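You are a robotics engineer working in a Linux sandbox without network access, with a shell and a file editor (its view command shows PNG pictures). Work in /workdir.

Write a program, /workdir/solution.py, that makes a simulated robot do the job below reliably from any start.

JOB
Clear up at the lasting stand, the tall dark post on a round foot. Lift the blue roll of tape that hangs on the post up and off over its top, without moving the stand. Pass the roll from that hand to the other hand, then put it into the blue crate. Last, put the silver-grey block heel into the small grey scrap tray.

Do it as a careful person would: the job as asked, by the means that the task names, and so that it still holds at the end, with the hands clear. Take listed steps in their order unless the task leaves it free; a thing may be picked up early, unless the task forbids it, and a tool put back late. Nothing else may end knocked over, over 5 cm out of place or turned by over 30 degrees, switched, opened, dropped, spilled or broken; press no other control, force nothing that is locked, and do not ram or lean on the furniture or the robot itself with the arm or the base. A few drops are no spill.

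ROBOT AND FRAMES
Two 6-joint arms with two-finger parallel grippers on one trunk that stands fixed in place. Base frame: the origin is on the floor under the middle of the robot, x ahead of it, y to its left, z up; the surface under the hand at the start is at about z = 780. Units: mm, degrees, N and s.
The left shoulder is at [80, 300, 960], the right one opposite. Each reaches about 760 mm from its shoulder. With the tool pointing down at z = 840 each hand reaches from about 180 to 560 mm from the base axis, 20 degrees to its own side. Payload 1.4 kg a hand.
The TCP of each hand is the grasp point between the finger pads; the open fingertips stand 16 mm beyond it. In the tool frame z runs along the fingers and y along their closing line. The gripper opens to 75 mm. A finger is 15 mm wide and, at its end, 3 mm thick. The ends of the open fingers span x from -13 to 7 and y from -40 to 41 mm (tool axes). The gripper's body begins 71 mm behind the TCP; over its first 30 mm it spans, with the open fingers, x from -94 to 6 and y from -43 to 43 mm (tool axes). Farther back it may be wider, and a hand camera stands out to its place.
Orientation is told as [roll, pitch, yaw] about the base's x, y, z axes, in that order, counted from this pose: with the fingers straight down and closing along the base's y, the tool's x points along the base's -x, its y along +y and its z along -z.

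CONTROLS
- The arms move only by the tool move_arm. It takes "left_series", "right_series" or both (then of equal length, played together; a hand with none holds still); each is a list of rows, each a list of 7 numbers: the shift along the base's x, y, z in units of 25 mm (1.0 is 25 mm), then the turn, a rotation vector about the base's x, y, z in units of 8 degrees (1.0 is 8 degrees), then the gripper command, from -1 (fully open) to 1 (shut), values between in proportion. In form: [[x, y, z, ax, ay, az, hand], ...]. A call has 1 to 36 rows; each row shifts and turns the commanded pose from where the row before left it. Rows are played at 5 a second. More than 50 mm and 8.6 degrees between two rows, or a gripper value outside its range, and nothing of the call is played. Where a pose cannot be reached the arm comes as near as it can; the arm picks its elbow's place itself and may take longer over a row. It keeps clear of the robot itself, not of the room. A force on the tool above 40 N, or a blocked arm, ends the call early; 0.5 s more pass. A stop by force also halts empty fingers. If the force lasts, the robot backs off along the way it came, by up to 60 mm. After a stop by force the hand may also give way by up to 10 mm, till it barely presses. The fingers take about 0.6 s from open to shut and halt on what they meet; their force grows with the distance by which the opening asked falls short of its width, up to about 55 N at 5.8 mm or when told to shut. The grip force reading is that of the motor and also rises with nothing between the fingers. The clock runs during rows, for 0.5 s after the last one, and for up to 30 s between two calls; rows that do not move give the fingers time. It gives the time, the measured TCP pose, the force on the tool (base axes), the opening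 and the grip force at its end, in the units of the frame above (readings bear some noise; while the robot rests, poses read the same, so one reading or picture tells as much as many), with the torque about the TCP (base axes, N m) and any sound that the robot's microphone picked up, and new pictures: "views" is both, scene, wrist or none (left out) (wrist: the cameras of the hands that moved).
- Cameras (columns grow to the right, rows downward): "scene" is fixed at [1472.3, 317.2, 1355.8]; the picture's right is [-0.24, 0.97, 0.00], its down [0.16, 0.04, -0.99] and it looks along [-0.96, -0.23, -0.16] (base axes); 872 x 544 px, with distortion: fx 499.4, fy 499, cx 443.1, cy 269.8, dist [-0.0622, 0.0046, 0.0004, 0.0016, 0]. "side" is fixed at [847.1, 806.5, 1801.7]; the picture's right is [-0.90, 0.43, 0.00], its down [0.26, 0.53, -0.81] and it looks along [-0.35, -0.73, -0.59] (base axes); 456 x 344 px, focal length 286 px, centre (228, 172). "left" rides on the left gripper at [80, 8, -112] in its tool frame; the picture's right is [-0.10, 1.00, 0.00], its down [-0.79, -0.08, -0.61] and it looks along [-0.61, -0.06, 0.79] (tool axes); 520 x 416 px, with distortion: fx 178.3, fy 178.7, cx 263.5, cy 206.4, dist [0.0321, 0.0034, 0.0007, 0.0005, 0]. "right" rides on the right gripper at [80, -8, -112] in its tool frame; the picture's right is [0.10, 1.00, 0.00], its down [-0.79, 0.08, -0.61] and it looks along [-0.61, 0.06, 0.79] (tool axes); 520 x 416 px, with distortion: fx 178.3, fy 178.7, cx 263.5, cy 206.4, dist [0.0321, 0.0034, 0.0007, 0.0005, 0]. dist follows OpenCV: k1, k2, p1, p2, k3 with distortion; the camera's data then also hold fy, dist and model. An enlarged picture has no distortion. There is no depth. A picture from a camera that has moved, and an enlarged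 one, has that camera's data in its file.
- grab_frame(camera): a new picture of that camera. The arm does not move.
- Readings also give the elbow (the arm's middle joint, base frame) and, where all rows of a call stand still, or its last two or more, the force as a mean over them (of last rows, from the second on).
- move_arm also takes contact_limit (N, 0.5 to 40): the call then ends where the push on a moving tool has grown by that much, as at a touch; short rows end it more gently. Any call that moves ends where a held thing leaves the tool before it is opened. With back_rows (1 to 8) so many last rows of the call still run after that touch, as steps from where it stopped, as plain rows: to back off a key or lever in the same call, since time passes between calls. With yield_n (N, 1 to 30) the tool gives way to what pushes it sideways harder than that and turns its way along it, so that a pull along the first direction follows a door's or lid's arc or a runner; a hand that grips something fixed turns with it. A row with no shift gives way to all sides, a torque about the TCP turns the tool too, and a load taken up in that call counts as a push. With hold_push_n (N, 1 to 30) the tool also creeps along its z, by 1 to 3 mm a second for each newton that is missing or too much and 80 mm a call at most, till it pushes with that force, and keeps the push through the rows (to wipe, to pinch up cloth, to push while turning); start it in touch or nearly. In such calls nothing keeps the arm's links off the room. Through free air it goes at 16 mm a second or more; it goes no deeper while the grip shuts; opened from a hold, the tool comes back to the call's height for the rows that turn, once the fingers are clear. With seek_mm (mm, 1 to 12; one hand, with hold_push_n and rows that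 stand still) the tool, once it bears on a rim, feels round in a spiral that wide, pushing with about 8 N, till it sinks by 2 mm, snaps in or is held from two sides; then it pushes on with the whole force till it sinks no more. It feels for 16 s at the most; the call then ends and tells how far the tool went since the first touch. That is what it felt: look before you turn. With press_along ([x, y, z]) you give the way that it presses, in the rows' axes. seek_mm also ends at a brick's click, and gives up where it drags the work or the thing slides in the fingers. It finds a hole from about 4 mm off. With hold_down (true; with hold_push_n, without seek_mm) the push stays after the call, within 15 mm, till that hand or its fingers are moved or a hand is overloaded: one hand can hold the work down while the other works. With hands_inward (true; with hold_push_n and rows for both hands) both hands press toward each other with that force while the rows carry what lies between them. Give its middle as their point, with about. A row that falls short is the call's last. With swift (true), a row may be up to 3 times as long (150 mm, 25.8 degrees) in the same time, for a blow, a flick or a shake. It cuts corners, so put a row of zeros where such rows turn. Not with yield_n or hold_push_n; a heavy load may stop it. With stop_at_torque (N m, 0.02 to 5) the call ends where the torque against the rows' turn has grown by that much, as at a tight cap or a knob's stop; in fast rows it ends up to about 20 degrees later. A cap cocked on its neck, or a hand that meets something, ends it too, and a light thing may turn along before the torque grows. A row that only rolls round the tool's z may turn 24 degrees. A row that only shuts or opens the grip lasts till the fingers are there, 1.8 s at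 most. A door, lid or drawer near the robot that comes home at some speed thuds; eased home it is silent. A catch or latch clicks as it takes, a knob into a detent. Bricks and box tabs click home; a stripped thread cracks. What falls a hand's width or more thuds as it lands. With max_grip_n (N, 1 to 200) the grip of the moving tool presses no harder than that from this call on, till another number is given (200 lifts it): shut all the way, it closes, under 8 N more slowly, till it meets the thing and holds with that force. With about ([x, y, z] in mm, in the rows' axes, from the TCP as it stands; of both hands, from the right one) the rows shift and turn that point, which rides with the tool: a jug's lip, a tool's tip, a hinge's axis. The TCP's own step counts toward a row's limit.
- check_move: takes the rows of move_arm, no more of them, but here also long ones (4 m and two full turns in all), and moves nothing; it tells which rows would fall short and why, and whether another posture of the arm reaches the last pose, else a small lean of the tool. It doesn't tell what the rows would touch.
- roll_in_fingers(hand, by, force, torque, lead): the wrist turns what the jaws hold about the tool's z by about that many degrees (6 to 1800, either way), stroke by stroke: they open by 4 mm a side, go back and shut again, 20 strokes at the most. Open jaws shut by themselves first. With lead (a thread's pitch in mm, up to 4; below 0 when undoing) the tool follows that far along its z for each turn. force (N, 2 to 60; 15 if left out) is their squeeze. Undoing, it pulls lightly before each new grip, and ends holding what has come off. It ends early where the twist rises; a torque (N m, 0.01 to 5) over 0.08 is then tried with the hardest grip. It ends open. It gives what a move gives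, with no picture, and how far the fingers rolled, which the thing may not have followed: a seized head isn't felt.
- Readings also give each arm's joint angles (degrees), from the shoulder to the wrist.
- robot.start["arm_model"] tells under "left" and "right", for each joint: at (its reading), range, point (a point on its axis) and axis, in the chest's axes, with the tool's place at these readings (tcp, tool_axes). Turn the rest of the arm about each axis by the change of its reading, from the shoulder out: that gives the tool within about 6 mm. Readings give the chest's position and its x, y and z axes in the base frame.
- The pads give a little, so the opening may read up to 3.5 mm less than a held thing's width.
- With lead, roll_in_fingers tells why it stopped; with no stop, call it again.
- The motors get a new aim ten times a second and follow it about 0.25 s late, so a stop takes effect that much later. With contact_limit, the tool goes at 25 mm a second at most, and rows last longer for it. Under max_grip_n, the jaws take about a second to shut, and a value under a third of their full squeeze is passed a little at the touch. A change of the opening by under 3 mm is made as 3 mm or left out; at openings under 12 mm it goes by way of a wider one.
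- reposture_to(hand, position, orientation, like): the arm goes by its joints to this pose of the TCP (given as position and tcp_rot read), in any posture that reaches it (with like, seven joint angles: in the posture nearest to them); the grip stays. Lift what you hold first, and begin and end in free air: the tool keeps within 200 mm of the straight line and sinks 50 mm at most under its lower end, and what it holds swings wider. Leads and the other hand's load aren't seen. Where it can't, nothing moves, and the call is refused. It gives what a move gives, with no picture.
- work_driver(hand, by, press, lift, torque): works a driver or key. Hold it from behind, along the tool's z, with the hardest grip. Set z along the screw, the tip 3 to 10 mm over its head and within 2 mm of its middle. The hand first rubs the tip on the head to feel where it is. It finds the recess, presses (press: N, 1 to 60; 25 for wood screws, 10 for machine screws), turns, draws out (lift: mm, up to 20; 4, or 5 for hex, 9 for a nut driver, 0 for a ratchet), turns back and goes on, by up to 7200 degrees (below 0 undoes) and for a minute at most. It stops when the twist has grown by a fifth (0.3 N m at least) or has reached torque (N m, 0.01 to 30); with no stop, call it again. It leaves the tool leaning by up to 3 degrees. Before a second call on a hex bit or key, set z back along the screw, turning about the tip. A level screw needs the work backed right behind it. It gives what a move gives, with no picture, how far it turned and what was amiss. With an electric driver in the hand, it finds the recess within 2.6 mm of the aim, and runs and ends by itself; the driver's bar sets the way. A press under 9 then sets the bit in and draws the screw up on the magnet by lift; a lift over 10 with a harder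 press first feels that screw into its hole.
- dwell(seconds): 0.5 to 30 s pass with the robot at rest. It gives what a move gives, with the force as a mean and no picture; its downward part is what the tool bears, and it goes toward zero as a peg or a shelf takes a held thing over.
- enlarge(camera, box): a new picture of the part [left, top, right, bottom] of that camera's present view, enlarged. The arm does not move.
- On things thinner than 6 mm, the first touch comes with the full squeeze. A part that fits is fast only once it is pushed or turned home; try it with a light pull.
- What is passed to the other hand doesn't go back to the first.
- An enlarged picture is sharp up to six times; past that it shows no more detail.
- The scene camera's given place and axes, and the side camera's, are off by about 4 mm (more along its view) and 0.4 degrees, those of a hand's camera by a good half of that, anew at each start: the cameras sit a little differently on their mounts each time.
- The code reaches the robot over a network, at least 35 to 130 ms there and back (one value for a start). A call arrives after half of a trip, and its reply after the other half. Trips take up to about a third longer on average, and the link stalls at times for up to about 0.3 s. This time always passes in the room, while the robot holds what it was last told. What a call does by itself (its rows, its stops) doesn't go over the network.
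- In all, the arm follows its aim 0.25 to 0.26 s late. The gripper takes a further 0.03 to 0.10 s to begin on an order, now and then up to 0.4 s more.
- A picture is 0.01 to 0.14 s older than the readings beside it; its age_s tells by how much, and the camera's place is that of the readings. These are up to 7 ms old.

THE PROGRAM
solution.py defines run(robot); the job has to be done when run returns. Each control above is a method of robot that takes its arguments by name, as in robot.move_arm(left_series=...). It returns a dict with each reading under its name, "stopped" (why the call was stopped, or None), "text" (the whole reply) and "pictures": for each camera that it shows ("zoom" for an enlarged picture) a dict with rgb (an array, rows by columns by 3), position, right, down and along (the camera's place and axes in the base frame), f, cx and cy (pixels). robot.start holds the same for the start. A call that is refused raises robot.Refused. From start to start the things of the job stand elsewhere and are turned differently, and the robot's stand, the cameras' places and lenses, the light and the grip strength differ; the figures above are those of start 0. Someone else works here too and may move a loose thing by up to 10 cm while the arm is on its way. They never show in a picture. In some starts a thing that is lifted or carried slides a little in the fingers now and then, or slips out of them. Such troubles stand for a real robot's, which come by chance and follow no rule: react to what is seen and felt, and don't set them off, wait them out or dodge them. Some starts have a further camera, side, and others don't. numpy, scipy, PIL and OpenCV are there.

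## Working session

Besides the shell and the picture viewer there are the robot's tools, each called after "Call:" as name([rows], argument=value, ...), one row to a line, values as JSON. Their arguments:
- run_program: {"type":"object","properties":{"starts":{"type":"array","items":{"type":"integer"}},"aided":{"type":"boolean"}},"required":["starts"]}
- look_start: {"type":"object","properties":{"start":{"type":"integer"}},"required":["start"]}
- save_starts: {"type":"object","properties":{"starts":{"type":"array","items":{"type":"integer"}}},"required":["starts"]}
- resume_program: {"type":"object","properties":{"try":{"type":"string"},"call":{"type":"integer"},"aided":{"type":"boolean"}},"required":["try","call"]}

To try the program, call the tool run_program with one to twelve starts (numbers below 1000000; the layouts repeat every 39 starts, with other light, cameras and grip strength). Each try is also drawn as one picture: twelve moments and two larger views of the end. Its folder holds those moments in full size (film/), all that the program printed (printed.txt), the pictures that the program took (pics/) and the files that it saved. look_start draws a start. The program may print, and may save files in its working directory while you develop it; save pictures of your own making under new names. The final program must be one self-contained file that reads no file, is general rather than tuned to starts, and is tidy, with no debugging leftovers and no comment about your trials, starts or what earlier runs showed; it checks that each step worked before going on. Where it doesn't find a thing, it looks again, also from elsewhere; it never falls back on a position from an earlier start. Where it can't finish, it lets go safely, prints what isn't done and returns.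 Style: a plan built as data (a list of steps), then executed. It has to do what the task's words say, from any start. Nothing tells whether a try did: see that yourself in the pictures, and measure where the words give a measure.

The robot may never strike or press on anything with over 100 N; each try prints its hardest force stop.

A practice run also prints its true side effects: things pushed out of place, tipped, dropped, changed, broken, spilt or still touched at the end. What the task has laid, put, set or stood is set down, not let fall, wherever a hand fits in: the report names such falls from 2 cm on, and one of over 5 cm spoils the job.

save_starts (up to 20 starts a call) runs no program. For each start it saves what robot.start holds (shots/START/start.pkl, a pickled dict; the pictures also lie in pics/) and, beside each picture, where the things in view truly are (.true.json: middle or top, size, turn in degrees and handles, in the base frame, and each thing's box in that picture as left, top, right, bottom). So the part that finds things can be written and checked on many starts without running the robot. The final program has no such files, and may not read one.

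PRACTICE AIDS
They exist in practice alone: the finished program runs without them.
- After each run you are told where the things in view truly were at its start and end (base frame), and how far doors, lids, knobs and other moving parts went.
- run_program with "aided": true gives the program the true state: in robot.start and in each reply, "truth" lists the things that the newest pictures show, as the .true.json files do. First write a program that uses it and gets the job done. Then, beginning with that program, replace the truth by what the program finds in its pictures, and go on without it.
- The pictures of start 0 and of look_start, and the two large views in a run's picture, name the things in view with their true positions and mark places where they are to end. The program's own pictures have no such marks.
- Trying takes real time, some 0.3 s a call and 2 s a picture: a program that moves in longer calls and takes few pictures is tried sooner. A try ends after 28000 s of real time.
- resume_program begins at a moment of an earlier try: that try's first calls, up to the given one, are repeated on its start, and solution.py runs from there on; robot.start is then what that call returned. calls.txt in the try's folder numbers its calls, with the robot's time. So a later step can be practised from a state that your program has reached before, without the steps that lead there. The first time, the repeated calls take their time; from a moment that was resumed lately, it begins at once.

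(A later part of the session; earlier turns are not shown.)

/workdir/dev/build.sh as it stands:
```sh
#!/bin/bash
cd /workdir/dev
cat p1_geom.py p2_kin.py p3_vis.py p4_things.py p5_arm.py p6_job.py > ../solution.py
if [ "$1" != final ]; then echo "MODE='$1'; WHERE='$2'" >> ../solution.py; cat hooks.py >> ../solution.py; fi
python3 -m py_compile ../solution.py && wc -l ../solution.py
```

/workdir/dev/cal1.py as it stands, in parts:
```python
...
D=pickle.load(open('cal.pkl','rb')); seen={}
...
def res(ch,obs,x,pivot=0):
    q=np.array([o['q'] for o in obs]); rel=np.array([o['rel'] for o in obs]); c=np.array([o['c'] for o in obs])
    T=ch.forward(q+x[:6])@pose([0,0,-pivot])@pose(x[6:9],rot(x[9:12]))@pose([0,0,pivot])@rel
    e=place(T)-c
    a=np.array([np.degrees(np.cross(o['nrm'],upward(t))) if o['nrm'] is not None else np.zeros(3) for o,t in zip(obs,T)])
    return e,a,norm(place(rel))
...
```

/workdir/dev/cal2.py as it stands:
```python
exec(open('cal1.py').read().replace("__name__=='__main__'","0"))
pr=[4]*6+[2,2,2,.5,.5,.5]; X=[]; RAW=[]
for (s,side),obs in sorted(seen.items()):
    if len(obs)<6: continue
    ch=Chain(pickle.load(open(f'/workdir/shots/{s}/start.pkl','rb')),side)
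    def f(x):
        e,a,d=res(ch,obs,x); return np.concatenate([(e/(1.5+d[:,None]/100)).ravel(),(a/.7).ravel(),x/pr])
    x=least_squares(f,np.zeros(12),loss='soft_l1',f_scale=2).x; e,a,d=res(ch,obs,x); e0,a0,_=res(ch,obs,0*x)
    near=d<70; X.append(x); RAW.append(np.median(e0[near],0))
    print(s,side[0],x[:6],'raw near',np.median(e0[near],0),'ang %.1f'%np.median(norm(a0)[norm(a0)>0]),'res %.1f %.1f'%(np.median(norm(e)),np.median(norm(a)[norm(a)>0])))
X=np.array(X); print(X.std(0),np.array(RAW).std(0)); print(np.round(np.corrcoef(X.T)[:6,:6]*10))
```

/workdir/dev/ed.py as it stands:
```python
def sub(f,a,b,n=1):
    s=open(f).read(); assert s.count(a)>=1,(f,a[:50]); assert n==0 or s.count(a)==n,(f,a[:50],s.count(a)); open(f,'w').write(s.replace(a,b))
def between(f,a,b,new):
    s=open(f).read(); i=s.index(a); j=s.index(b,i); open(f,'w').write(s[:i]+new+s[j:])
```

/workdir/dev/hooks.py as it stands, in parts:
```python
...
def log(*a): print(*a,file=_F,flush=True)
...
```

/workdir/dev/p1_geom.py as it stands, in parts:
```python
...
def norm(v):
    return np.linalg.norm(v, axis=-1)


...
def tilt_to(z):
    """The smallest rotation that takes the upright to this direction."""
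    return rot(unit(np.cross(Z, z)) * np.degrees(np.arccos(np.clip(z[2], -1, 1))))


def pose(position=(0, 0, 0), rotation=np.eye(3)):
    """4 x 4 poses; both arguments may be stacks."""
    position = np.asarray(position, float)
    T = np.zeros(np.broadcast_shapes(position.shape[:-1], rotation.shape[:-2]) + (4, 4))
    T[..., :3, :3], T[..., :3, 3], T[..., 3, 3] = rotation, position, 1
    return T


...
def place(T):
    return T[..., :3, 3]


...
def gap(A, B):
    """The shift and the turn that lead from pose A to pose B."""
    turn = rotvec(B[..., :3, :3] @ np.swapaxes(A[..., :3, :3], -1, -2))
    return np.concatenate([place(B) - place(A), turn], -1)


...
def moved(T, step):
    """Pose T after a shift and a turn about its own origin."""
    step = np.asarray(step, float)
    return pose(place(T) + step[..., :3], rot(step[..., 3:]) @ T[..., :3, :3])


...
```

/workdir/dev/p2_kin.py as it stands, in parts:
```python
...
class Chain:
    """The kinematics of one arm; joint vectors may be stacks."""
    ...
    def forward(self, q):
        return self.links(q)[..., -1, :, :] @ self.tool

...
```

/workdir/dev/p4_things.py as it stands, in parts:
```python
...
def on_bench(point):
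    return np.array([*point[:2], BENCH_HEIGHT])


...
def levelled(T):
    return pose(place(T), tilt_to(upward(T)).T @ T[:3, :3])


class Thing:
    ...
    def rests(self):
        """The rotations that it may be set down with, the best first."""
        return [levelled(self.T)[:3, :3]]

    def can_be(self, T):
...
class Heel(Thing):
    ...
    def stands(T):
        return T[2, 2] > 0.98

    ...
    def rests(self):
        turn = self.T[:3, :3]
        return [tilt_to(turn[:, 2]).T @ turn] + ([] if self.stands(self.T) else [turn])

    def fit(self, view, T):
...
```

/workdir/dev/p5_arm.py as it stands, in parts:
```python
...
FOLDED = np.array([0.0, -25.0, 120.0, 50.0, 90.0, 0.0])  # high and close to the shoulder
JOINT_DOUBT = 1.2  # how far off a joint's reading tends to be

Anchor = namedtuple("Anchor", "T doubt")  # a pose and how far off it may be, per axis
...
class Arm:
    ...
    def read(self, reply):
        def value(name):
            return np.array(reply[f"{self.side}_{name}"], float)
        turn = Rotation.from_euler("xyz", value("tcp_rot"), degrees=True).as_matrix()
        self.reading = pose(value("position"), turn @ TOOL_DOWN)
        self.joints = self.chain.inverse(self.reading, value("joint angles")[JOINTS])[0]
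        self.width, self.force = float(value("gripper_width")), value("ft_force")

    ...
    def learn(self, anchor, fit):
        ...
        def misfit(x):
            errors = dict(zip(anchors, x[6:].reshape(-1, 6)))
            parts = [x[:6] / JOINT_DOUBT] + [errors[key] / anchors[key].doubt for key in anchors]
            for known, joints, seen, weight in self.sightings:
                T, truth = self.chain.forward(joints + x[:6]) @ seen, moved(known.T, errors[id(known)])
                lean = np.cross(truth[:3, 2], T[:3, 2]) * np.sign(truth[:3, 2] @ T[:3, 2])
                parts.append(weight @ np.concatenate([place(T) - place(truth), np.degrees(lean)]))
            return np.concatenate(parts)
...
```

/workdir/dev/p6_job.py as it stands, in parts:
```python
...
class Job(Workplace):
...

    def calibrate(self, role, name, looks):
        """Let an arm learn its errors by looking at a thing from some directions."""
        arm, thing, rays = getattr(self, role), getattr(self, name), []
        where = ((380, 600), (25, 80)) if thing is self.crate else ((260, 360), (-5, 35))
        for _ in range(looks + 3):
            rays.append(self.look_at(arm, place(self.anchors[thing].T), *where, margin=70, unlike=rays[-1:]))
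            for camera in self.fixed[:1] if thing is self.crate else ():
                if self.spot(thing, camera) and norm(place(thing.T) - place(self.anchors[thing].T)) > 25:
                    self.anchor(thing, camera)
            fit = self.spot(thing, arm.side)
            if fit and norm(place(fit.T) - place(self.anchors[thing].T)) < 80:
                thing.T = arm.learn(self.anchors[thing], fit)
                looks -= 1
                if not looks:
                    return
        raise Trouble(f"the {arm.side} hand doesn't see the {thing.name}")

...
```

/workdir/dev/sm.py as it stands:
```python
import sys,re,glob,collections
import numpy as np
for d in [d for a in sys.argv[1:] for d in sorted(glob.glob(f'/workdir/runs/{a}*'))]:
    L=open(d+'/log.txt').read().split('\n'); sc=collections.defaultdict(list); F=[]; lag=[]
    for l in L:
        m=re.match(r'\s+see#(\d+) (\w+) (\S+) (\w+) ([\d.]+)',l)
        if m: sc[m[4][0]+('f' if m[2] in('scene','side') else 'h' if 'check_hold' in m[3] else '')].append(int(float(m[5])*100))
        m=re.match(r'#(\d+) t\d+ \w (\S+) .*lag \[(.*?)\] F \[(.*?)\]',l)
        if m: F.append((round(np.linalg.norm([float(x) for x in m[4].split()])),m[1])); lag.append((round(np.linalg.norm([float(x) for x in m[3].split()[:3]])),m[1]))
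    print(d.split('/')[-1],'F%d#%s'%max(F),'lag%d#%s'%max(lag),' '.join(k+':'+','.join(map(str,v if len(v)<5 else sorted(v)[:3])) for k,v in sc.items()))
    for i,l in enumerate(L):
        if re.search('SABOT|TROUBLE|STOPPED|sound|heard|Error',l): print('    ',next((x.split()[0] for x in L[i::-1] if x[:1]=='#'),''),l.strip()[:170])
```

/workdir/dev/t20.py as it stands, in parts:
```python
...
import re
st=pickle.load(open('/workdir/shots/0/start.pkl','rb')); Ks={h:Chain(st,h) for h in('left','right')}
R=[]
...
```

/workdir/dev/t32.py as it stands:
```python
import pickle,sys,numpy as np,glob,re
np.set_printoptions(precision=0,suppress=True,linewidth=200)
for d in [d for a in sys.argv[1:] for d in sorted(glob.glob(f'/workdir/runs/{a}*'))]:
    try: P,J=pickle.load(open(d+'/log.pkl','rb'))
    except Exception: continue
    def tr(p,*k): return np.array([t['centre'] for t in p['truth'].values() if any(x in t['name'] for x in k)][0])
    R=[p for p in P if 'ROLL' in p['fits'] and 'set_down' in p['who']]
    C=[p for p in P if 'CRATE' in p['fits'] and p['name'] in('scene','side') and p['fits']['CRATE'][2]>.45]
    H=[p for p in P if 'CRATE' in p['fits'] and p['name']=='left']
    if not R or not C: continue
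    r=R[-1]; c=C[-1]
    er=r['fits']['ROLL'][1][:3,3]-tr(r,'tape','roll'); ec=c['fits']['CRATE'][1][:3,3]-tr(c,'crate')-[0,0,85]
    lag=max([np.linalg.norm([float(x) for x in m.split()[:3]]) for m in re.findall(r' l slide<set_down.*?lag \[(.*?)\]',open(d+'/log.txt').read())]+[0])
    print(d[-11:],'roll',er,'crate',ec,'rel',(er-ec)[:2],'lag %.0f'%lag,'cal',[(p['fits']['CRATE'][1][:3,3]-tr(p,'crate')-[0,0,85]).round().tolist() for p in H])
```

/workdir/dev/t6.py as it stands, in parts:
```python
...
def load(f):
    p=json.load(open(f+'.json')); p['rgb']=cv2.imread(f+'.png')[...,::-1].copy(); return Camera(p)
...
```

```bash
cd /workdir/dev; cat > cal3.py <<'E'
exec(open('cal2.py').read().replace("    print(s,side[0]","    0 and print(s,side[0]"))
ch=Chain(pickle.load(open(f'/workdir/shots/0/start.pkl','rb')),'left')
def disp(q0): return np.array([gap(ch.forward(np.array(q0,float)),ch.forward(q0+x[:6])) for x in X])
for q0 in([0,8,118,53,90,0],[0,27,93,60,90,0],[0,45,70,60,90,0],[0,45,70,30,90,0],[0,30,90,30,90,0],[0,-25,120,50,90,0],[0,50,55,50,90,0]): print(q0,place(ch.forward(np.array(q0,float))),disp(q0).std(0))
r=least_squares(lambda v:disp([0,*v,90,0])[:,:3].ravel(),[20,90,50],loss='soft_l1'); print(r.x,place(ch.forward(np.array([0,*r.x,90,0]))),disp([0,*r.x,90,0]).std(0))
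E
OMP_NUM_THREADS=1 python3 cal3.py | tail -8
cat > cal4.py <<'E'
exec(open('cal1.py').read().replace("__name__=='__main__'","0"))
# cross validation with the program's own anchors
runs=[]
for (r,side),obs in D.items():
    s=int(r.split('start')[1]); P,J=pickle.load(open(f'/workdir/runs/{r}/log.pkl','rb'))
    A={}
    for k,who in(('CRATE','survey'),('ROLL','survey')):
        c=[p['fits'][k] for p in P if k in p['fits'] and p['name'] in('scene','side') and who in p['who']+'survey'*(p['n']<10) and p['fits'][k][2]>.45]
        if c: A[k]=c[-1][1]
    cal=[o for o in obs if 'calibrate' in o['who'] and 'load' not in o['who']]
    test=[o for o in obs if o not in [] and 'calibrate' not in o['who'] and norm(place(o['rel']))<140] if 0 else [o for o in obs if 'calibrate' not in o['who'] and norm(place(o['rel']))<140]
    if len(A)<2 or not cal or len(test)<3: continue
    A['CRATE']=levelled(pose(on_bench(place(A['CRATE']))+170*Z,A['CRATE'][:3,:3]))
    ch=Chain(pickle.load(open(f'/workdir/shots/{s}/start.pkl','rb')),side); runs.append((r,side,ch,A,cal,test))
def learn(ch,A,cal,prior,blur=(3,.9),ad=7):
    doubt={'CRATE':np.array([ad,ad,5,.2,.2,.2]),'ROLL':np.array([ad,ad,ad,1,1,1.])}
    def f(x):
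        er=dict(zip(A,x[6:].reshape(-1,6))); parts=[prior(ch,x[:6])]+[er[k]/doubt[k] for k in A]
        for o in cal:
            T=ch.forward(o['q']+x[:6])@o['rel']; t=moved(A[o['k']],er[o['k']])
            lean=np.cross(t[:3,2],T[:3,2])*np.sign(t[:3,2]@T[:3,2]); parts+= [(place(T)-place(t))/blur[0],np.degrees(lean)/blur[1]]
        return np.concatenate(parts)
    return least_squares(f,np.zeros(18),loss='soft_l1',f_scale=2).x[:6]
def tcp(q0,p,a,j=None):
    q0=np.array(q0,float)
    return lambda ch,x: np.concatenate([gap(ch.forward(q0),ch.forward(q0+x))/[p,p,p,a,a,a]]+([x/j] if j else []))
Q=[0,45,70,50,90,0]
for name,prior in [('raw',None),('old',lambda ch,x:x/1.2),('tcp5',tcp(Q,5,3)),('tcp3',tcp(Q,3,3)),('tcp5j',tcp(Q,5,3,4)),('tcp8',tcp(Q,8,3)),('home4',tcp([0,20,100,55,90,0],4,3))]:
    E={'left':[],'right':[]};AN={'left':[],'right':[]}
    for r,side,ch,A,cal,test in runs:
        x=learn(ch,A,cal,prior) if prior else np.zeros(6)
        e,a,d=res(ch,test,np.concatenate([x,np.zeros(6)])); E[side].append(np.percentile(norm(e),70))
        e,a,d=res(ch,cal+test,np.concatenate([x,np.zeros(6)])); AN[side].append(np.median(norm(a)[norm(a)>0]))
    print(name,*[f'| {k} pos mean {np.mean(v):.1f} p90 {np.percentile(v,90):.1f} max {np.max(v):.1f} ang {np.mean(AN[k]):.2f} max {np.max(AN[k]):.1f}' for k,v in E.items()])
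E
OMP_NUM_THREADS=1 python3 cal4.py
```

```text
[0, 8, 118, 53, 90, 0] [310.5 300.  885. ] [3.8 3.5 1.8 1.5 2.6 3.1]
[0, 27, 93, 60, 90, 0] [398.1 300.  884.4] [4.3 3.7 3.1 1.5 2.6 3.1]
[0, 45, 70, 60, 90, 0] [491.2 300.  854.3] [5.5 4.3 6.  1.5 2.6 3. ]
[0, 45, 70, 30, 90, 0] [615.9 300.  875.5] [ 4.7  5.6 11.4  2.2  2.6  2.3]
[0, 30, 90, 30, 90, 0] [536.3 300.  888.1] [4.1 4.7 8.8 2.1 2.6 2.5]
[0, -25, 120, 50, 90, 0] [ 319.5  300.  1015.7] [3.3 3.5 2.8 2.2 2.6 2.3]
[0, 50, 55, 50, 90, 0] [596.1 300.  887.9] [ 5.6  5.4 10.2  2.   2.6  2.6]
[ 15.6  36.9 131.5] [ 248.3  300.  1174.2] [3.4 3.7 1.3 1.4 2.6 3.1]
raw | left pos mean 12.4 p90 20.8 max 55.1 ang 3.73 max 7.4 | right pos mean 16.7 p90 32.6 max 36.4 ang 3.82 max 6.6
old | left pos mean 14.1 p90 25.8 max 54.9 ang 0.87 max 1.3 | right pos mean 12.7 p90 19.0 max 26.9 ang 1.55 max 3.2
tcp5 | left pos mean 11.2 p90 19.5 max 54.1 ang 0.61 max 0.9 | right pos mean 9.4 p90 15.0 max 21.6 ang 1.42 max 4.0
tcp3 | left pos mean 9.8 p90 15.2 max 54.3 ang 0.60 max 0.9 | right pos mean 10.4 p90 17.4 max 29.0 ang 1.49 max 4.3
tcp5j | left pos mean 11.7 p90 21.5 max 54.0 ang 0.69 max 1.0 | right pos mean 9.2 p90 15.5 max 17.6 ang 1.39 max 3.1
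tcp8 | left pos mean 12.9 p90 22.3 max 54.4 ang 0.62 max 0.9 | right pos mean 10.4 p90 16.0 max 19.4 ang 1.41 max 3.9
home4 | left pos mean 10.9 p90 20.4 max 55.0 ang 0.64 max 0.9 | right pos mean 9.0 p90 13.7 max 19.2 ang 1.44 max 4.2
```

```bash
cd /workdir/dev; python3 - <<'E'
s=open('cal4.py').read()
i=s.index("for name,prior in"); j=s.index("\n",i)
s=s[:i]+"H=[0,8,118,53,90,0]\nfor name,prior in [('home3',tcp(H,3,3)),('home2',tcp(H,2,3)),('home3j',tcp(H,3,3,4)),('home2j',tcp(H,2,3.5,4)),('fold3',tcp(FOLDED,3,3)),('fold2j',tcp(FOLDED,2,3,4)),('mid2j',tcp([0,27,93,60,90,0],2,3.5,4)),('mid3j',tcp([0,27,93,60,90,0],3,3.5,4))]:"+s[j:]
s=s.replace("E[side].append(np.percentile(norm(e),70))","E[side].append(min(np.percentile(norm(e),70),99) if r!='012_start17' else 10)").replace("max {np.max(v):.1f} ang","top {np.sort(v)[-3:]} ang")
open('cal4.py','w').write(s)
E
OMP_NUM_THREADS=1 python3 cal4.py
```

```text
home3 | left pos mean 12.4 p90 25.6 top [25.8 26.8 55.6] ang 0.67 max 0.9 | right pos mean 9.5 p90 14.3 top [15.  17.1 20.9] ang 1.45 max 4.0
home2 | left pos mean 12.9 p90 24.8 top [26.6 28.  55.5] ang 0.68 max 0.9 | right pos mean 9.3 p90 12.8 top [13.7 18.5 20.5] ang 1.45 max 4.0
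home3j | left pos mean 11.9 p90 23.6 top [24.4 24.5 55.3] ang 0.65 max 0.9 | right pos mean 9.1 p90 13.9 top [14.7 17.3 20.1] ang 1.43 max 3.1
home2j | left pos mean 12.4 p90 23.3 top [24.7 25.8 55.3] ang 0.65 max 0.9 | right pos mean 8.9 p90 12.0 top [13.  18.9 20. ] ang 1.44 max 3.2
fold3 | left pos mean 12.5 p90 25.1 top [25.2 26.2 55.5] ang 0.66 max 0.9 | right pos mean 9.6 p90 14.8 top [15.3 19.6 22.1] ang 1.46 max 4.1
fold2j | left pos mean 12.2 p90 22.6 top [24.  25.  55.2] ang 0.65 max 0.9 | right pos mean 8.8 p90 11.5 top [13.  20.2 20.2] ang 1.44 max 3.1
mid2j | left pos mean 9.7 p90 17.5 top [18.5 18.7 54.5] ang 0.62 max 0.9 | right pos mean 8.8 p90 15.0 top [15.3 16.8 17.6] ang 1.44 max 3.3
mid3j | left pos mean 10.3 p90 18.6 top [19.5 21.6 54.5] ang 0.61 max 0.9 | right pos mean 8.4 p90 12.9 top [13.5 16.7 17.1] ang 1.41 max 3.2
```

```bash
cd /workdir/dev; python3 - <<'E'
from ed import *
sub('p5_arm.py','''JOINT_DOUBT = 1.2  # how far off a joint's reading tends to be
''','''HANGING = np.array([0.0, 27.0, 93.0, 60.0, 90.0, 0.0])  # the fingers point down at the bench
JOINT_DOUBT = 4.0  # how far off a joint's reading may be
TOOL_DOUBT = np.array([2.5, 2.5, 2.5, 3.5, 3.5, 3.5])  # together they turn a hanging tool, but hardly shift it
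''')
sub('p5_arm.py','''            parts = [x[:6] / JOINT_DOUBT] + [errors[key] / anchors[key].doubt for key in anchors]
''','''            parts = [x[:6] / JOINT_DOUBT, gap(*self.chain.forward(np.array([HANGING, HANGING + x[:6]]))) / TOOL_DOUBT]
            parts += [errors[key] / anchors[key].doubt for key in anchors]
''')
E
./build.sh rolldrop; sed -n 1,120p p1_geom.py
```

```text
1666 ../solution.py
"""Clear up at the lasting stand: roll off the post, hand to hand, into the crate; heel into the tray.

Lengths are in mm and angles in degrees, in the robot's base frame unless said otherwise.
"""
from collections import namedtuple
from contextlib import suppress
from itertools import cycle, product

import cv2
import numpy as np
from scipy.ndimage import map_coordinates
from scipy.optimize import least_squares
from scipy.spatial import cKDTree
from scipy.spatial.transform import Rotation

# ---------------------------------------------------------------- geometry

X, Y, Z = np.eye(3)
TOOL_DOWN = np.diag([-1.0, 1.0, -1.0])


def norm(v):
    return np.linalg.norm(v, axis=-1)


def unit(v):
    v = np.asarray(v, float)
    return v / (norm(v)[..., None] + 1e-12)


def rot(vector):
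    """Rotation matrices of rotation vectors."""
    vector = np.asarray(vector, float)
    return Rotation.from_rotvec(vector.reshape(-1, 3), degrees=True).as_matrix().reshape(*vector.shape, 3)


def rotvec(matrix):
    return Rotation.from_matrix(matrix).as_rotvec(degrees=True)


def heading(angle):
    """Level unit vectors at these angles from the x axis."""
    a = np.radians(angle)
    return np.stack([np.cos(a), np.sin(a), np.zeros_like(a)], -1)


def bearing(v):
    return np.degrees(np.arctan2(v[..., 1], v[..., 0]))


def axes(z, y):
    """The rotation with this z axis whose y axis lies nearest to y."""
    z, y = np.broadcast_arrays(unit(z), np.asarray(y, float))
    x = unit(np.cross(y, z))
    return np.stack([x, np.cross(z, x), z], -1)


def tilt_to(z):
    """The smallest rotation that takes the upright to this direction."""
    return rot(unit(np.cross(Z, z)) * np.degrees(np.arccos(np.clip(z[2], -1, 1))))


def pose(position=(0, 0, 0), rotation=np.eye(3)):
    """4 x 4 poses; both arguments may be stacks."""
    position = np.asarray(position, float)
    T = np.zeros(np.broadcast_shapes(position.shape[:-1], rotation.shape[:-2]) + (4, 4))
    T[..., :3, :3], T[..., :3, 3], T[..., 3, 3] = rotation, position, 1
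    return T


def inv(T):
    return np.linalg.inv(T)


def place(T):
    return T[..., :3, 3]


def apply(T, points):
    return np.asarray(points, float) @ np.swapaxes(T[..., :3, :3], -1, -2) + T[..., None, :3, 3]


def gap(A, B):
    """The shift and the turn that lead from pose A to pose B."""
    turn = rotvec(B[..., :3, :3] @ np.swapaxes(A[..., :3, :3], -1, -2))
    return np.concatenate([place(B) - place(A), turn], -1)


def distance_of_poses(A, B):
    """In mm, with a turn counted by what it does 40 mm from its axis."""
    return norm(gap(A, B) * [1, 1, 1, 0.7, 0.7, 0.7])


def moved(T, step):
    """Pose T after a shift and a turn about its own origin."""
    step = np.asarray(step, float)
    return pose(place(T) + step[..., :3], rot(step[..., 3:]) @ T[..., :3, :3])


def shifted(T, shift):
    return pose(shift) @ T


def backed(T, distance):
    """Tool poses drawn back along the fingers."""
    return T @ pose([0, 0, -distance])


def glide(A, B, mm=15.0, degrees=4.0):
    """Poses along the straight way from A to B, without A."""
    step = gap(A, B)
    n = int(max(norm(step[:3]) / mm, norm(step[3:]) / degrees)) + 1
    return moved(A, np.outer(np.arange(1, n + 1) / n, step))


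def grid(*values):
    """Every combination of the values, as flat arrays."""
    return [g.ravel().astype(float) for g in np.meshgrid(*values, indexing="ij")]
```

Call:
run_program(starts=[29,21,33,36], aided=true)

```text
start 29: the program ran to its end; ended at 294 s after 167 calls; force stops 0; side effects: none; picture: runs/017_start29/film.png
truly, at the start (base frame, mm): masking tape middle [513.0, -341.0, 1235.0], turned -92.0 degrees; last crate middle [590.0, 250.0, 865.0], turned 0.0 degrees; block heel middle [493.0, -236.0, 816.0], turned -32.0 degrees; scrap tray middle [494.0, 14.0, 800.0], turned 159.0 degrees; lasting stand middle [511.0, -345.0, 1015.0], turned -90.0 degrees; insole board offcut middle [499.0, 27.0, 785.0], turned -119.0 degrees; staple carton middle [505.0, 581.0, 791.0], turned -147.0 degrees; insole board offcut middle [451.0, 14.0, 785.0], turned -134.0 degrees; insole board offcut middle [525.0, -15.0, 785.0], turned -152.0 degrees; magazine cover middle [495.0, 623.0, 799.0], slid to 0.0 (shut 0.0, open 105.0); air coupler middle [392.0, 671.0, 800.0], turned 99.0 degrees; sponge middle [550.0, -610.0, 796.0]; stapler trigger middle [536.0, 693.0, 800.0], turned to -0.0 degrees (shut 0.0, open 24.0); two-strap shoe last middle [720.0, 650.0, 832.0], turned 77.0 degrees; stand wing screw middle [536.0, -315.0, 1235.0], turned to 0.4 degrees (shut 0.0, open 180.0); air stapler middle [507.0, 694.0, 801.0], turned 99.0 degrees
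truly, at the end (base frame, mm): masking tape middle [572.0, 235.0, 796.0], turned -52.0 degrees; last crate middle [590.0, 250.0, 865.0], turned 0.0 degrees; block heel middle [495.0, 15.0, 812.0], turned 67.0 degrees; scrap tray middle [494.0, 14.0, 800.0], turned 159.0 degrees; lasting stand middle [511.0, -345.0, 1015.0], turned -90.0 degrees; stand wing screw middle [536.0, -315.0, 1235.0], turned to 0.4 degrees (shut 0.0, open 180.0); stand pin middle [511.0, -345.0, 1268.0], turned to -0.0 degrees (shut 0.0, open 360.0); insole board offcut middle [451.0, 14.0, 785.0], turned -134.0 degrees; insole board offcut middle [525.0, -15.0, 785.0], turned -152.0 degrees; insole board offcut middle [499.0, 27.0, 785.0], turned -119.0 degrees; staple carton middle [505.0, 581.0, 791.0], turned -147.0 degrees; magazine cover middle [495.0, 623.0, 799.0], slid to 0.0 (shut 0.0, open 105.0); sponge middle [550.0, -610.0, 796.0]; air coupler middle [392.0, 671.0, 800.0], turned 99.0 degrees
truly, parts that move: magazine cover slides from 0 (shut) to 105 (open) mm: 0 at the start, 0 to 0 on the way, 0 at the end; stapler trigger turns from 0 (shut) to 24 (open) degrees: -0 at the start, -0 to -0 on the way, -0 at the end; stand wing screw turns from 0 (shut) to 180 (open) degrees: 0.4 at the start, 0.4 to 0.5 on the way, 0.4 at the end; stand pin turns from 0 (shut) to 360 (open) degrees: 0.5 at the start, -0 to 0.5 on the way, -0 at the end; staple carton flap turns from 0 (shut) to 88 (open) degrees: 86 at the start, 86 to 86 on the way, 86 at the end
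lift the roll off the post: the roll has left the right hand
put the roll into the crate: the roll has left the left hand
Done: the roll is in the crate and the heel in the tray.

start 21: the program ran to its end; ended at 326 s after 181 calls; force stops 0; side effects: none; picture: runs/017_start21/film.png
truly, at the start (base frame, mm): masking tape middle [513.0, -341.0, 1235.0], turned -92.0 degrees; last crate middle [590.0, 250.0, 865.0], turned 0.0 degrees; block heel middle [493.0, -236.0, 816.0], turned -32.0 degrees; scrap tray middle [537.0, -40.0, 800.0], turned 162.0 degrees; lasting stand middle [511.0, -345.0, 1015.0], turned -90.0 degrees; staple carton flap middle [449.0, 545.0, 782.0], turned to 86.0 degrees (shut 0.0, open 88.0); staple carton middle [505.0, 581.0, 791.0], turned -147.0 degrees; insole board offcut middle [494.0, -42.0, 785.0], turned -132.0 degrees; magazine cover middle [495.0, 623.0, 799.0], slid to 0.0 (shut 0.0, open 105.0); insole board offcut middle [541.0, -27.0, 785.0], turned -117.0 degrees; insole board offcut middle [569.0, -67.0, 785.0], turned -150.0 degrees; air coupler middle [392.0, 671.0, 800.0], turned 99.0 degrees; sponge middle [550.0, -610.0, 796.0]; stapler trigger middle [536.0, 693.0, 800.0], turned to -0.0 degrees (shut 0.0, open 24.0); two-strap shoe last middle [720.0, 650.0, 832.0], turned 77.0 degrees; stand wing screw middle [536.0, -315.0, 1235.0], turned to 0.4 degrees (shut 0.0, open 180.0)
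truly, at the end (base frame, mm): masking tape middle [630.0, 280.0, 796.0], turned -6.0 degrees; last crate middle [590.0, 250.0, 865.0], turned 0.0 degrees; block heel middle [538.0, -37.0, 812.0], turned 60.0 degrees; scrap tray middle [537.0, -40.0, 800.0], turned 161.0 degrees; lasting stand middle [511.0, -345.0, 1015.0], turned -90.0 degrees; stand wing screw middle [536.0, -315.0, 1235.0], turned to 0.3 degrees (shut 0.0, open 180.0); stand pin middle [511.0, -345.0, 1268.0], turned to 0.5 degrees (shut 0.0, open 360.0); staple carton flap middle [449.0, 545.0, 782.0], turned to 86.0 degrees (shut 0.0, open 88.0); insole board offcut middle [494.0, -42.0, 785.0], turned -132.0 degrees; staple carton middle [505.0, 581.0, 791.0], turned -147.0 degrees; insole board offcut middle [569.0, -67.0, 785.0], turned -150.0 degrees; insole board offcut middle [541.0, -27.0, 785.0], turned -117.0 degrees; magazine cover middle [495.0, 623.0, 799.0], slid to 0.0 (shut 0.0, open 105.0); air coupler middle [392.0, 671.0, 800.0], turned 99.0 degrees; sponge middle [550.0, -610.0, 796.0]
truly, parts that move: staple carton flap turns from 0 (shut) to 88 (open) degrees: 86 at the start, 86 to 86 on the way, 86 at the end; magazine cover slides from 0 (shut) to 105 (open) mm: 0 at the start, 0 to 0 on the way, 0 at the end; stapler trigger turns from 0 (shut) to 24 (open) degrees: -0 at the start, -0 to -0 on the way, -0 at the end; stand wing screw turns from 0 (shut) to 180 (open) degrees: 0.4 at the start, 0.3 to 0.4 on the way, 0.3 at the end; stand pin turns from 0 (shut) to 360 (open) degrees: 0.5 at the start, 0.5 to 0.5 on the way, 0.5 at the end
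put the roll into the crate: the roll has left the left hand
Done: the roll is in the crate and the heel in the tray.

start 33: the program ran to its end; ended at 271 s after 150 calls; force stops 0; side effects: tape roll is still touched; picture: runs/017_start33/film.png
truly, at the start (base frame, mm): masking tape middle [563.0, -391.0, 1235.0], turned -92.0 degrees; last crate middle [640.0, 200.0, 865.0], turned 0.0 degrees; block heel middle [543.0, -286.0, 816.0], turned -32.0 degrees; scrap tray middle [604.0, -90.0, 800.0], turned -112.0 degrees; lasting stand middle [561.0, -395.0, 1015.0], turned -90.0 degrees; insole board offcut middle [604.0, -133.0, 785.0], turned -45.0 degrees; staple carton flap middle [499.0, 495.0, 782.0], turned to 86.0 degrees (shut 0.0, open 88.0); insole board offcut middle [591.0, -85.0, 785.0], turned -30.0 degrees; staple strip middle [548.0, 517.0, 784.0], turned -147.0 degrees; staple strip middle [536.0, 530.0, 784.0], turned -147.0 degrees; insole board offcut middle [633.0, -59.0, 785.0], turned -63.0 degrees; staple carton middle [555.0, 531.0, 791.0], turned -147.0 degrees; air coupler middle [442.0, 621.0, 800.0], turned 99.0 degrees; magazine cover middle [545.0, 573.0, 799.0], slid to 0.0 (shut 0.0, open 105.0); stand wing screw middle [586.0, -365.0, 1235.0], turned to 0.4 degrees (shut 0.0, open 180.0); sponge middle [600.0, -660.0, 796.0]
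truly, at the end (base frame, mm): masking tape middle [339.0, 298.0, 958.0], turned 0.0 degrees; last crate middle [640.0, 200.0, 865.0], turned 0.0 degrees; block heel middle [543.0, -286.0, 816.0], turned -32.0 degrees; scrap tray middle [604.0, -90.0, 800.0], turned -112.0 degrees; lasting stand middle [561.0, -395.0, 1015.0], turned -90.0 degrees; staple carton flap middle [499.0, 495.0, 782.0], turned to 86.0 degrees (shut 0.0, open 88.0); stand wing screw middle [586.0, -365.0, 1235.0], turned to 0.4 degrees (shut 0.0, open 180.0); stand pin middle [561.0, -395.0, 1268.0], turned to 0.5 degrees (shut 0.0, open 360.0); staple carton middle [555.0, 531.0, 791.0], turned -147.0 degrees; insole board offcut middle [604.0, -133.0, 785.0], turned -45.0 degrees; air coupler middle [442.0, 621.0, 800.0], turned 99.0 degrees; magazine cover middle [545.0, 573.0, 799.0], slid to 0.0 (shut 0.0, open 105.0); insole board offcut middle [591.0, -85.0, 785.0], turned -30.0 degrees
truly, parts that move: staple carton flap turns from 0 (shut) to 88 (open) degrees: 86 at the start, 86 to 86 on the way, 86 at the end; magazine cover slides from 0 (shut) to 105 (open) mm: 0 at the start, 0 to 0 on the way, 0 at the end; stand wing screw turns from 0 (shut) to 180 (open) degrees: 0.4 at the start, 0.4 to 0.4 on the way, 0.4 at the end; stand pin turns from 0 (shut) to 360 (open) degrees: 0.5 at the start, 0.5 to 0.5 on the way, 0.5 at the end
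put the roll into the crate: the roll has left the left hand
put the roll into the crate: the left hand has no room
put the roll into the crate: the left hand has no room
put the roll into the crate: the left hand has no room
put the roll into the crate: the left hand has no room
put the roll into the crate: the left hand has no room
put the roll into the crate: the left hand has no room
put the roll into the crate: the left hand has no room
free the left hand: the left hand has no room
free the left hand: the left hand has no room
free the left hand: the left hand has no room
Not done: put the roll into the crate; take the second hand clear; find the tray; put the heel into the tray; take the first hand clear

start 36: the program ran to its end; ended at 305 s after 173 calls; force stops 0; side effects: none; picture: runs/017_start36/film.png
truly, at the start (base frame, mm): masking tape middle [613.0, -341.0, 1235.0], turned -92.0 degrees; last crate middle [690.0, 250.0, 865.0], turned 0.0 degrees; block heel middle [593.0, -236.0, 816.0], turned -32.0 degrees; scrap tray middle [578.0, -80.0, 800.0], turned -52.0 degrees; lasting stand middle [611.0, -345.0, 1015.0], turned -90.0 degrees; insole board offcut middle [567.0, -89.0, 785.0], turned 30.0 degrees; insole board offcut middle [616.0, -102.0, 785.0], turned 15.0 degrees; insole board offcut middle [566.0, -39.0, 785.0], turned -3.0 degrees; staple carton flap middle [549.0, 545.0, 782.0], turned to 86.0 degrees (shut 0.0, open 88.0); staple strip middle [586.0, 580.0, 784.0], turned -147.0 degrees; sponge middle [650.0, -610.0, 796.0]; stand wing screw middle [636.0, -315.0, 1235.0], turned to 0.4 degrees (shut 0.0, open 180.0); staple carton middle [605.0, 581.0, 791.0], turned -147.0 degrees; air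 coupler middle [492.0, 671.0, 800.0], turned 99.0 degrees; stand pin middle [611.0, -345.0, 1268.0], turned to 0.5 degrees (shut 0.0, open 360.0); magazine cover middle [595.0, 623.0, 799.0], slid to 0.0 (shut 0.0, open 105.0)
truly, at the end (base frame, mm): masking tape middle [685.0, 253.0, 796.0], turned 82.0 degrees; last crate middle [690.0, 250.0, 865.0], turned 0.0 degrees; block heel middle [584.0, -76.0, 811.0], turned 51.0 degrees; scrap tray middle [579.0, -80.0, 800.0], turned -52.0 degrees; lasting stand middle [611.0, -345.0, 1015.0], turned -90.0 degrees; stand wing screw middle [636.0, -315.0, 1235.0], turned to 0.4 degrees (shut 0.0, open 180.0); stand pin middle [611.0, -345.0, 1268.0], turned to 0.5 degrees (shut 0.0, open 360.0); insole board offcut middle [568.0, -89.0, 785.0], turned 30.0 degrees; insole board offcut middle [616.0, -102.0, 785.0], turned 15.0 degrees; insole board offcut middle [567.0, -39.0, 785.0], turned -3.0 degrees
truly, parts that move: staple carton flap turns from 0 (shut) to 88 (open) degrees: 86 at the start, 86 to 86 on the way, 86 at the end; stand wing screw turns from 0 (shut) to 180 (open) degrees: 0.4 at the start, 0.3 to 0.4 on the way, 0.4 at the end; stand pin turns from 0 (shut) to 360 (open) degrees: 0.5 at the start, 0.5 to 0.5 on the way, 0.5 at the end; magazine cover slides from 0 (shut) to 105 (open) mm: 0 at the start, 0 to 0 on the way, 0 at the end
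pass the roll to the other hand: the roll has left the right hand
Done: the roll is in the crate and the heel in the tray.
```

```bash
cd /workdir/dev; python3 t32.py 017; python3 sm.py 017; grep -A48 "SABOTAGE drop" ../runs/017_start33/log.txt | cut -c1-165 | head -52
```

```text
017_start21 roll [-6.  2. -5.] crate [-1.  2.  5.] rel [-6. -0.] lag 6 cal [[15.0, -9.0, 44.0], [-4.0, -10.0, 7.0]]
017_start29 roll [19.  3.  9.] crate [ -9.  12. -11.] rel [29. -9.] lag 0 cal [[-9.0, -2.0, -61.0], [8.0, 18.0, -10.0]]
017_start33 roll [-2. -6.  1.] crate [-8. -1. -3.] rel [ 6. -5.] lag 0 cal [[12.0, -4.0, 18.0], [4.0, -4.0, 3.0]]
017_start36 roll [ 0.  7. -1.] crate [-8.  7.  1.] rel [ 8. -0.] lag 4 cal [[11.0, 5.0, 12.0], [1.0, 4.0, -2.0]]
017_start21 F7#91 lag13#135 Cf:76,78,85 Rf:86,86,72 Pf:60 C:82,67,84 R:32,37,44 Rh:76,79,79 Ph:65,64,70 Tf:71,71 T:70,66,69 Hf:87,79 H:79,79,80 Hh:80,80,79
     #33 SABOTAGE plan 4 take
     #40 SABOTAGE drop roll
     #74 SABOTAGE drop roll
     #79 TROUBLE the roll has left the left hand
017_start29 F6#85 lag12#163 Cf:75,82,83 Rf:67,75,78 Pf:48 C:70,65,84 R:76,78,79 Rh:80,81,89 Ph:63,64,66 Tf:71,86 T:75,69,71 Hf:91,74 H:76,78,78 Hh:77,79,77
     #33 SABOTAGE plan 7 crate
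     #44 SABOTAGE drop roll
     #47 TROUBLE the roll has left the right hand
     #106 SABOTAGE drop roll
     #109 TROUBLE the roll has left the left hand
017_start33 F7#93 lag15#119 Cf:88,89,88,90 Rf:83,86,65 Pf:42 C:81,67,88 R:81,84,85 Rh:85,91,91 Ph:63,63,68 Tf:74,74 Hf:83,77
     #33 SABOTAGE plan 4 take
     #40 SABOTAGE drop roll
     #72 SABOTAGE drop roll
     #72 heard thud
     #77 TROUBLE the roll has left the left hand
     #113 TROUBLE the left hand has no room
     #117 TROUBLE the left hand has no room
     #120 TROUBLE the left hand has no room
     #123 TROUBLE the left hand has no room
     #126 TROUBLE the left hand has no room
     #129 TROUBLE the left hand has no room
     #132 TROUBLE the left hand has no room
     #135 TROUBLE the left hand has no room
     #142 TROUBLE the left hand has no room
     #145 TROUBLE the left hand has no room
017_start36 F7#93 lag18#78 Cf:65,66,72 Rf:66,83,85 Pf:56 C:89,69,85 R:81,82,84 Rh:82,83,84 Ph:60,62,65 Tf:18,28,49 T:79,68,71 Hf:86,81 H:50,61,79 Hh:81,80,84
     #33 SABOTAGE plan 2 give
     #37 SABOTAGE drop roll
     #52 SABOTAGE drop roll
     #55 TROUBLE the roll has left the right hand
SABOTAGE drop roll
#41 t77 r set_opening<_drop<unthread 0 [ 521.3 -370.4 1259.4] lag [-4.8 -0.9 10.3 -0.4 -1.  -0.2] F [ 1.   0.  -1.8] w 74.8
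#42 t78 r _drop<unthread<lift_off 0 [ 521.1 -370.4 1259.6] lag [-4.7 -0.9 10.1 -0.4 -1.  -0.2] F [ 0.4  0.9 -2.3] w 74.8
#43 t79 r _drop<unthread<lift_off 1 [ 521.1 -370.4 1259.7] lag [-4.7 -0.9 10.  -0.4 -1.  -0.2] F [ 0.5  0.2 -2.4] w 74.8
#44 t82 r set_opening<_drop<unthread 0 [ 520.1 -370.  1260.6] lag [-3.7 -1.3  9.1 -0.3 -1.1 -0.4] F [-2.3 -0.2 -3.1] w 24.5
#45 t84 r slide<slide_on_post<unthread 5 [ 518.7 -371.4 1272.8] lag [-4.3 -1.7 11.1 -0.3 -1.5 -0.3] F [-1.9 -0.2 -3.1] w 24.5
  see#46 right check_hold<centre_on_post<unthread ROLL 0.93 [ 568.7 -413.2 1272.3] n [-0.04, -0.01, 1.0] d [  3.4 -14.6   1.4   0.6  -2.6  -0. ]
  see#46 right check_hold<centre_on_post<unthread POST 0.68 [ 563.1 -399.8 1284.3] n [-0.01, 0.01, 1.0] d [-1.7 -0.9  3.  -0.6 -0.4 -0. ]
#47 t86 r slide<slide_on_post<unthread 4 [ 511.9 -361.3 1292.3] lag [-1.3  1.6  7.9 -0.5 -1.  -0.1] F [-2.7 -0.9 -4.8] w 24.5
#48 t87 r slide<slide_on_post<unthread 2 [ 514.9 -358.3 1306.2] lag [-1.3  1.8  6.9 -0.1 -1.2 -0. ] F [-3.  -1.  -4.6] w 24.5
#49 t89 r slide<slide_on_post<unthread 3 [ 515.8 -357.6 1323.4] lag [-2.2  1.2  4.9 -0.3 -1.4  0.2] F [1.4 0.5 2. ] w 24.5
#50 t90 r slide<slide_on_post<unthread 4 [ 514.  -358.5 1347.4] lag [ 0.2  0.9  3.2 -0.7 -0.9  0.5] F [1.  0.4 0.5] w 24.5
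  see#51 right check_hold<lift_off<carry_out ROLL 0.96 [ 561.8 -399.2 1362. ] n [-0.24, 0.11, 0.97] d [-0.3  0.7 -0.1  0.1  0.  -0.4]
#52 t103 r travel<travel<offer_and_take 34 [ 421.4   50.9 1013.3] lag [-1.4  0.4  2.5  1.3 -0.5  0.2] F [1.  0.8 0.9] w 24.5
  see#53 right check_hold<offer_and_take<hand_over ROLL 0.95 [ 485.5   62.3 1013.3] n [-0.03, 0.02, 1.0] d [ 0.7 -0.4  0.2  0.  -0.   0.8]
#54 t105 l set_opening<grasp<offer_and_take 0 [ 318.9  300.3 1014.4] lag [ 0.5 -0.1  1.5  0.2 -0.3 -0.2] F [-0.5 -0.6 -1.2] w 45.0
#55 t111 l travel<travel<grasp 21 [ 488.7  145.1 1076.9] lag [ 1.1 -3.1 -0.6  0.  -0.  -0.6] F [-4.4  0.5 -2. ] w 45.0
  see#56 left sight<spot<grasp ROLL 0.94 [ 477.5   48.  1009.4] n [-0.03, 0.02, 1.0] d [ -8.  -14.3  -3.9  -0.2  -0.2   2.1]
#57 t113 l slide<grasp<offer_and_take 4 [ 485.7  116.4 1058.6] lag [ 0.5 -0.6  2.9  0.2 -0.6  0.4] F [ 3.8 -0.1  2.7] w 45.0
#58 t115 l slide<grasp<offer_and_take 2 [ 491.7  109.3 1059.5] lag [ 1.4 -1.6 -5.6  0.2  0.4  0.2] F [0.2 0.8 1.7] w 45.0
#59 t116 l slide<grasp<offer_and_take 3 [ 497.8  100.4 1043.4] lag [ 1.8 -1.6 -6.5  0.2  0.7  0.1] F [-1.9  0.9 -0.7] w 45.0
  see#60 left sight<spot<grasp ROLL 0.89 [ 477.5   46.3 1009.6] n [-0.03, 0.02, 1.0] d [ 0.  -1.7  0.2 -0.1  0.1 -1.5]
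#61 t118 l slide<grasp<offer_and_take 2 [ 504.3   90.3 1027.6] lag [ 2.3 -2.  -0.  -0.2 -0.3 -0.6] F [-3.   0.8 -1.6] w 45.0
#62 t120 l slide<grasp<offer_and_take 1 [ 511.2   83.3 1028.2] lag [ 1.1 -2.9 -2.1 -0.   0.2 -0.7] F [-3.3  1.9 -0.7] w 45.0
#63 t121 l slide<grasp<offer_and_take 2 [ 513.8   74.7 1020. ] lag [ 1.4 -1.5 -2.6  0.2  0.4 -0. ] F [-2.5  1.2  0. ] w 45.0
#64 t123 l set_opening<grasp<offer_and_take 0 [ 513.3   74.  1018.4] lag [ 1.8 -0.8 -1.   0.1  0.   0.3] F [-3.7 -0.2  0.2] w 18.9
  see#65 left sight<grasp<offer_and_take ROLL 0.81 [ 476.7   45.6 1008.9] n [-0.03, 0.02, 1.0] d [-0.8 -0.7 -0.7 -0.1  0.1  3.6]
#66 t126 r set_opening<let_go<hand_over 0 [ 420.5   51.3 1013.1] lag [-0.5  0.1  2.7  1.  -0.4  0.2] F [-0.5  0.2  0.6] w 54.5
#67 t127 r slide<let_go<hand_over 2 [ 409.7   47.  1009.3] lag [-1.7 -1.3  6.4  0.7 -0.3  0. ] F [ 2.2  3.6 -2.8] w 54.5
#68 t128 r slide<let_go<hand_over 3 [ 392.3   38.4 1014.8] lag [-2.2 -1.1  4.5  0.4 -0.4 -0.3] F [ 2.3  3.1 -2.4] w 54.5
#69 t130 r slide<let_go<hand_over 3 [ 365.5   27.4 1011.9] lag [-1.7 -0.7  5.1  0.4 -0.4 -0.1] F [ 1.2  0.5 -1.4] w 54.5
#70 t131 l hand_over<carry_out<run 0 [ 513.3   74.  1018. ] lag [ 1.8 -0.8 -0.6  0.1  0.   0.3] F [-3.2  1.6  0.9] w 18.9
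#72 t140 r travel<travel<fold 37 [ 319.3 -301.4 1013.1] lag [ 0.   1.6  2.7  0.5 -0.7 -0.3] F [ 0.8  0.  -1.9] w 54.5
  see#73 left check_hold<calibrate_by_load<carry_out ROLL 0.85 [ 477.1   45.1 1008.3] n [-0.03, 0.02, 1.0] d [ 0.5 -0.5 -0.2 -0.1  0.1 -0.1]
  offset left [ 0.4  1.6 -2.   2.9  0.8 -2. ]
SABOTAGE drop roll
  see#74 scene sight<calibrate_by_load<carry_out ROLL 0.65 [ 478.3   54.8 1010.9] n [-0.03, 0.03, 1.0] d [ 1.1  9.6  2.6 -0.5  0.1  2.2]
    heard thud
#75 t144 l set_opening<_drop<set_down 0 [ 514.7   75.8 1019.4] lag [ 1.  -0.3 -1.2  0.  -0.   0.1] F [-3.4  2.6 -1.3] w 74.9
#76 t145 l _drop<set_down<put_into 0 [ 514.7   75.8 1019.4] lag [ 1.  -0.3 -1.2  0.  -0.   0.1] F [-3.2  1.5 -1.7] w 74.9
#77 t146 l _drop<set_down<put_into 1 [ 514.7   75.7 1019.5] lag [ 1.  -0.2 -1.3  0.  -0.   0.1] F [-2.1  1.  -1.6] w 74.9
TROUBLE the roll has left the left hand
#78 t148 l set_opening<_drop<set_down 0 [ 515.1   75.6 1019.7] lag [ 0.6 -0.1 -1.5  0.1  0.1  0. ] F [-0.9  0.2  0.2] w 0.0
#79 t149 l regroup<carry_out<run 0 [ 515.    75.6 1019.7] lag [ 0.7 -0.1 -1.5  0.1  0.1  0. ] F [-0.5  1.2  0.3] w 0.0
#80 t152 l slide<regroup<carry_out 7 [ 493.1  112.3 1050.3] lag [-2.   1.5  7.1 -0.1 -0.7 -0.2] F [ 1.3 -0.4 -0.7] w 0.0
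#81 t153 l set_opening<regroup<carry_out 0 [ 492.2  112.6 1051.2] lag [-1.1  1.2  6.2 -0.1 -0.7  0.1] F [ 0.5 -0.7 -0.8] w 74.8
#82 t154 r regroup<carry_out<run 0 [ 319.7 -301.4 1013.9] lag [-0.4  1.6  1.9  0.5 -0.5 -0.2] F [ 1.1  1.4 -1.6] w 54.5
#85 t159 l travel<travel<look_at 15 [ 321.2  189.1 1071.5] lag [-1.8  1.1 -0.4  0.1  0.3  0.4] F [ 2.8 -0.8  2.8] w 74.8
#87 t166 l travel<travel<look_at 24 [435.8 -94.5 941.8] lag [ 1.7 -1.6 -4.5  0.5 -0.1  0.3] F [-0.9  3.2  1.6] w 74.8
#89 t173 l travel<travel<look_at 31 [ 454.8 -151.   994.4] lag [ 1.9 -0.4 -2.3  0.  -0.3 -0.2] F [-2.8  3.2 -1. ] w 74.8
#93 t180 l travel<travel<look_at 24 [ 466.8  195.2 1144. ] lag [-0.9  2.8  3.8  0.2 -0.6  0. ] F [ 5.1 -2.2  4. ] w 74.8
#95 t187 l travel<travel<look_at 26 [319.5  -8.9 955.9] lag [ 0.4  0.1 -2.7  0.8 -0.3 -0.1] F [-0.5  4.  -0.3] w 74.8
```

View /workdir/runs/017_start33/film.png

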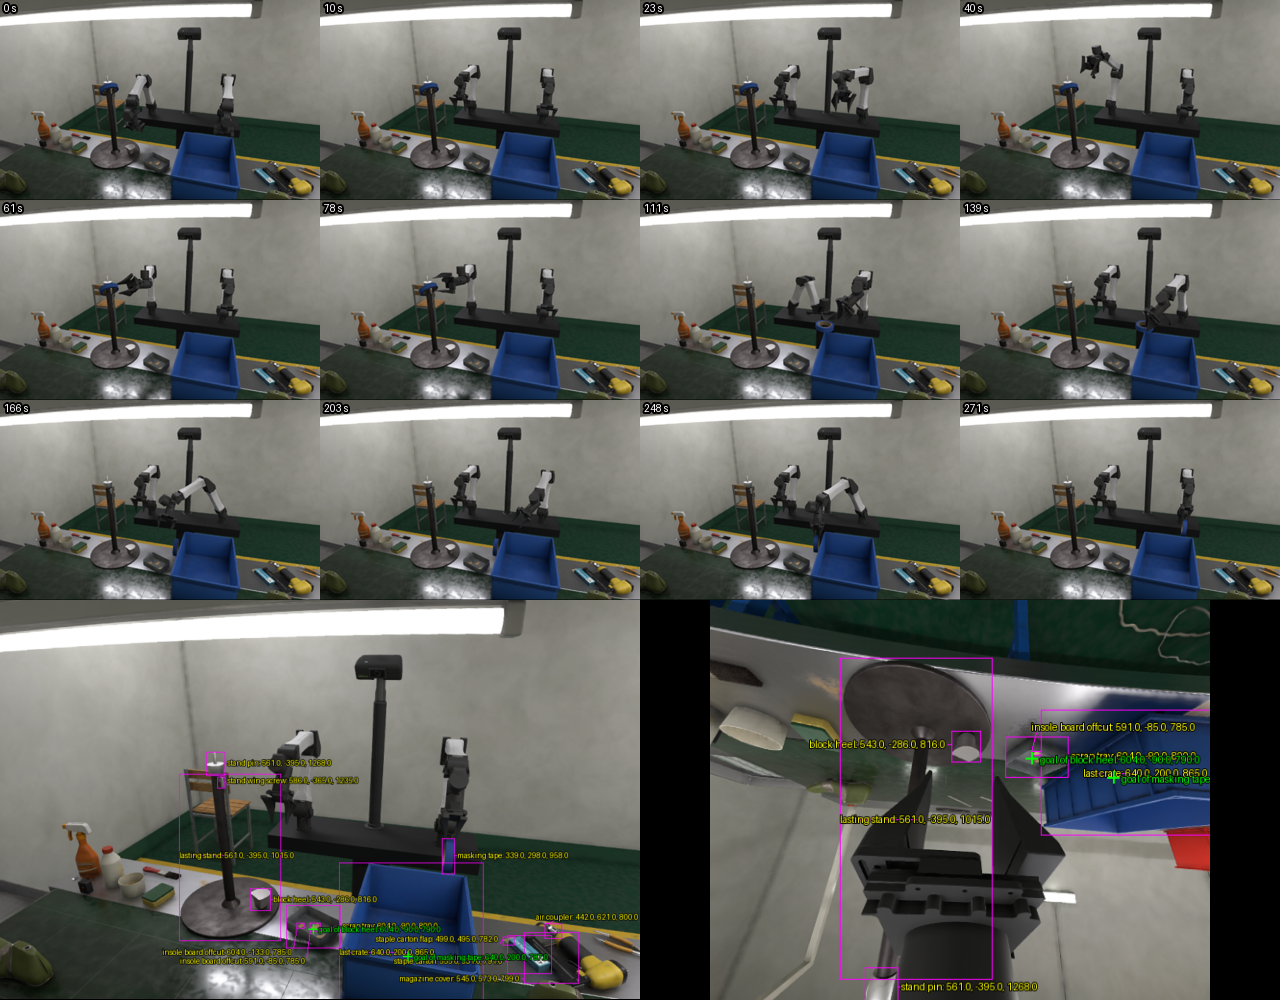

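```bash
cd /workdir/dev; python3 - <<'E'
from ed import *
sub('p4_things.py','''        """The rotations that it may be set down with, the best first."""
        return [levelled(self.T)[:3, :3]]
''','''        """The rotations that it may be set down with: level or, failing that, as it is."""
        return [levelled(self.T)[:3, :3], self.T[:3, :3]]
''')
sub('p4_things.py','''        return [tilt_to(turn[:, 2]).T @ turn] + ([] if self.stands(self.T) else [turn])
''','''        return [tilt_to(turn[:, 2]).T @ turn, turn]
''')
E
./build.sh rolldrop take
```

```text
1666 ../solution.py
```

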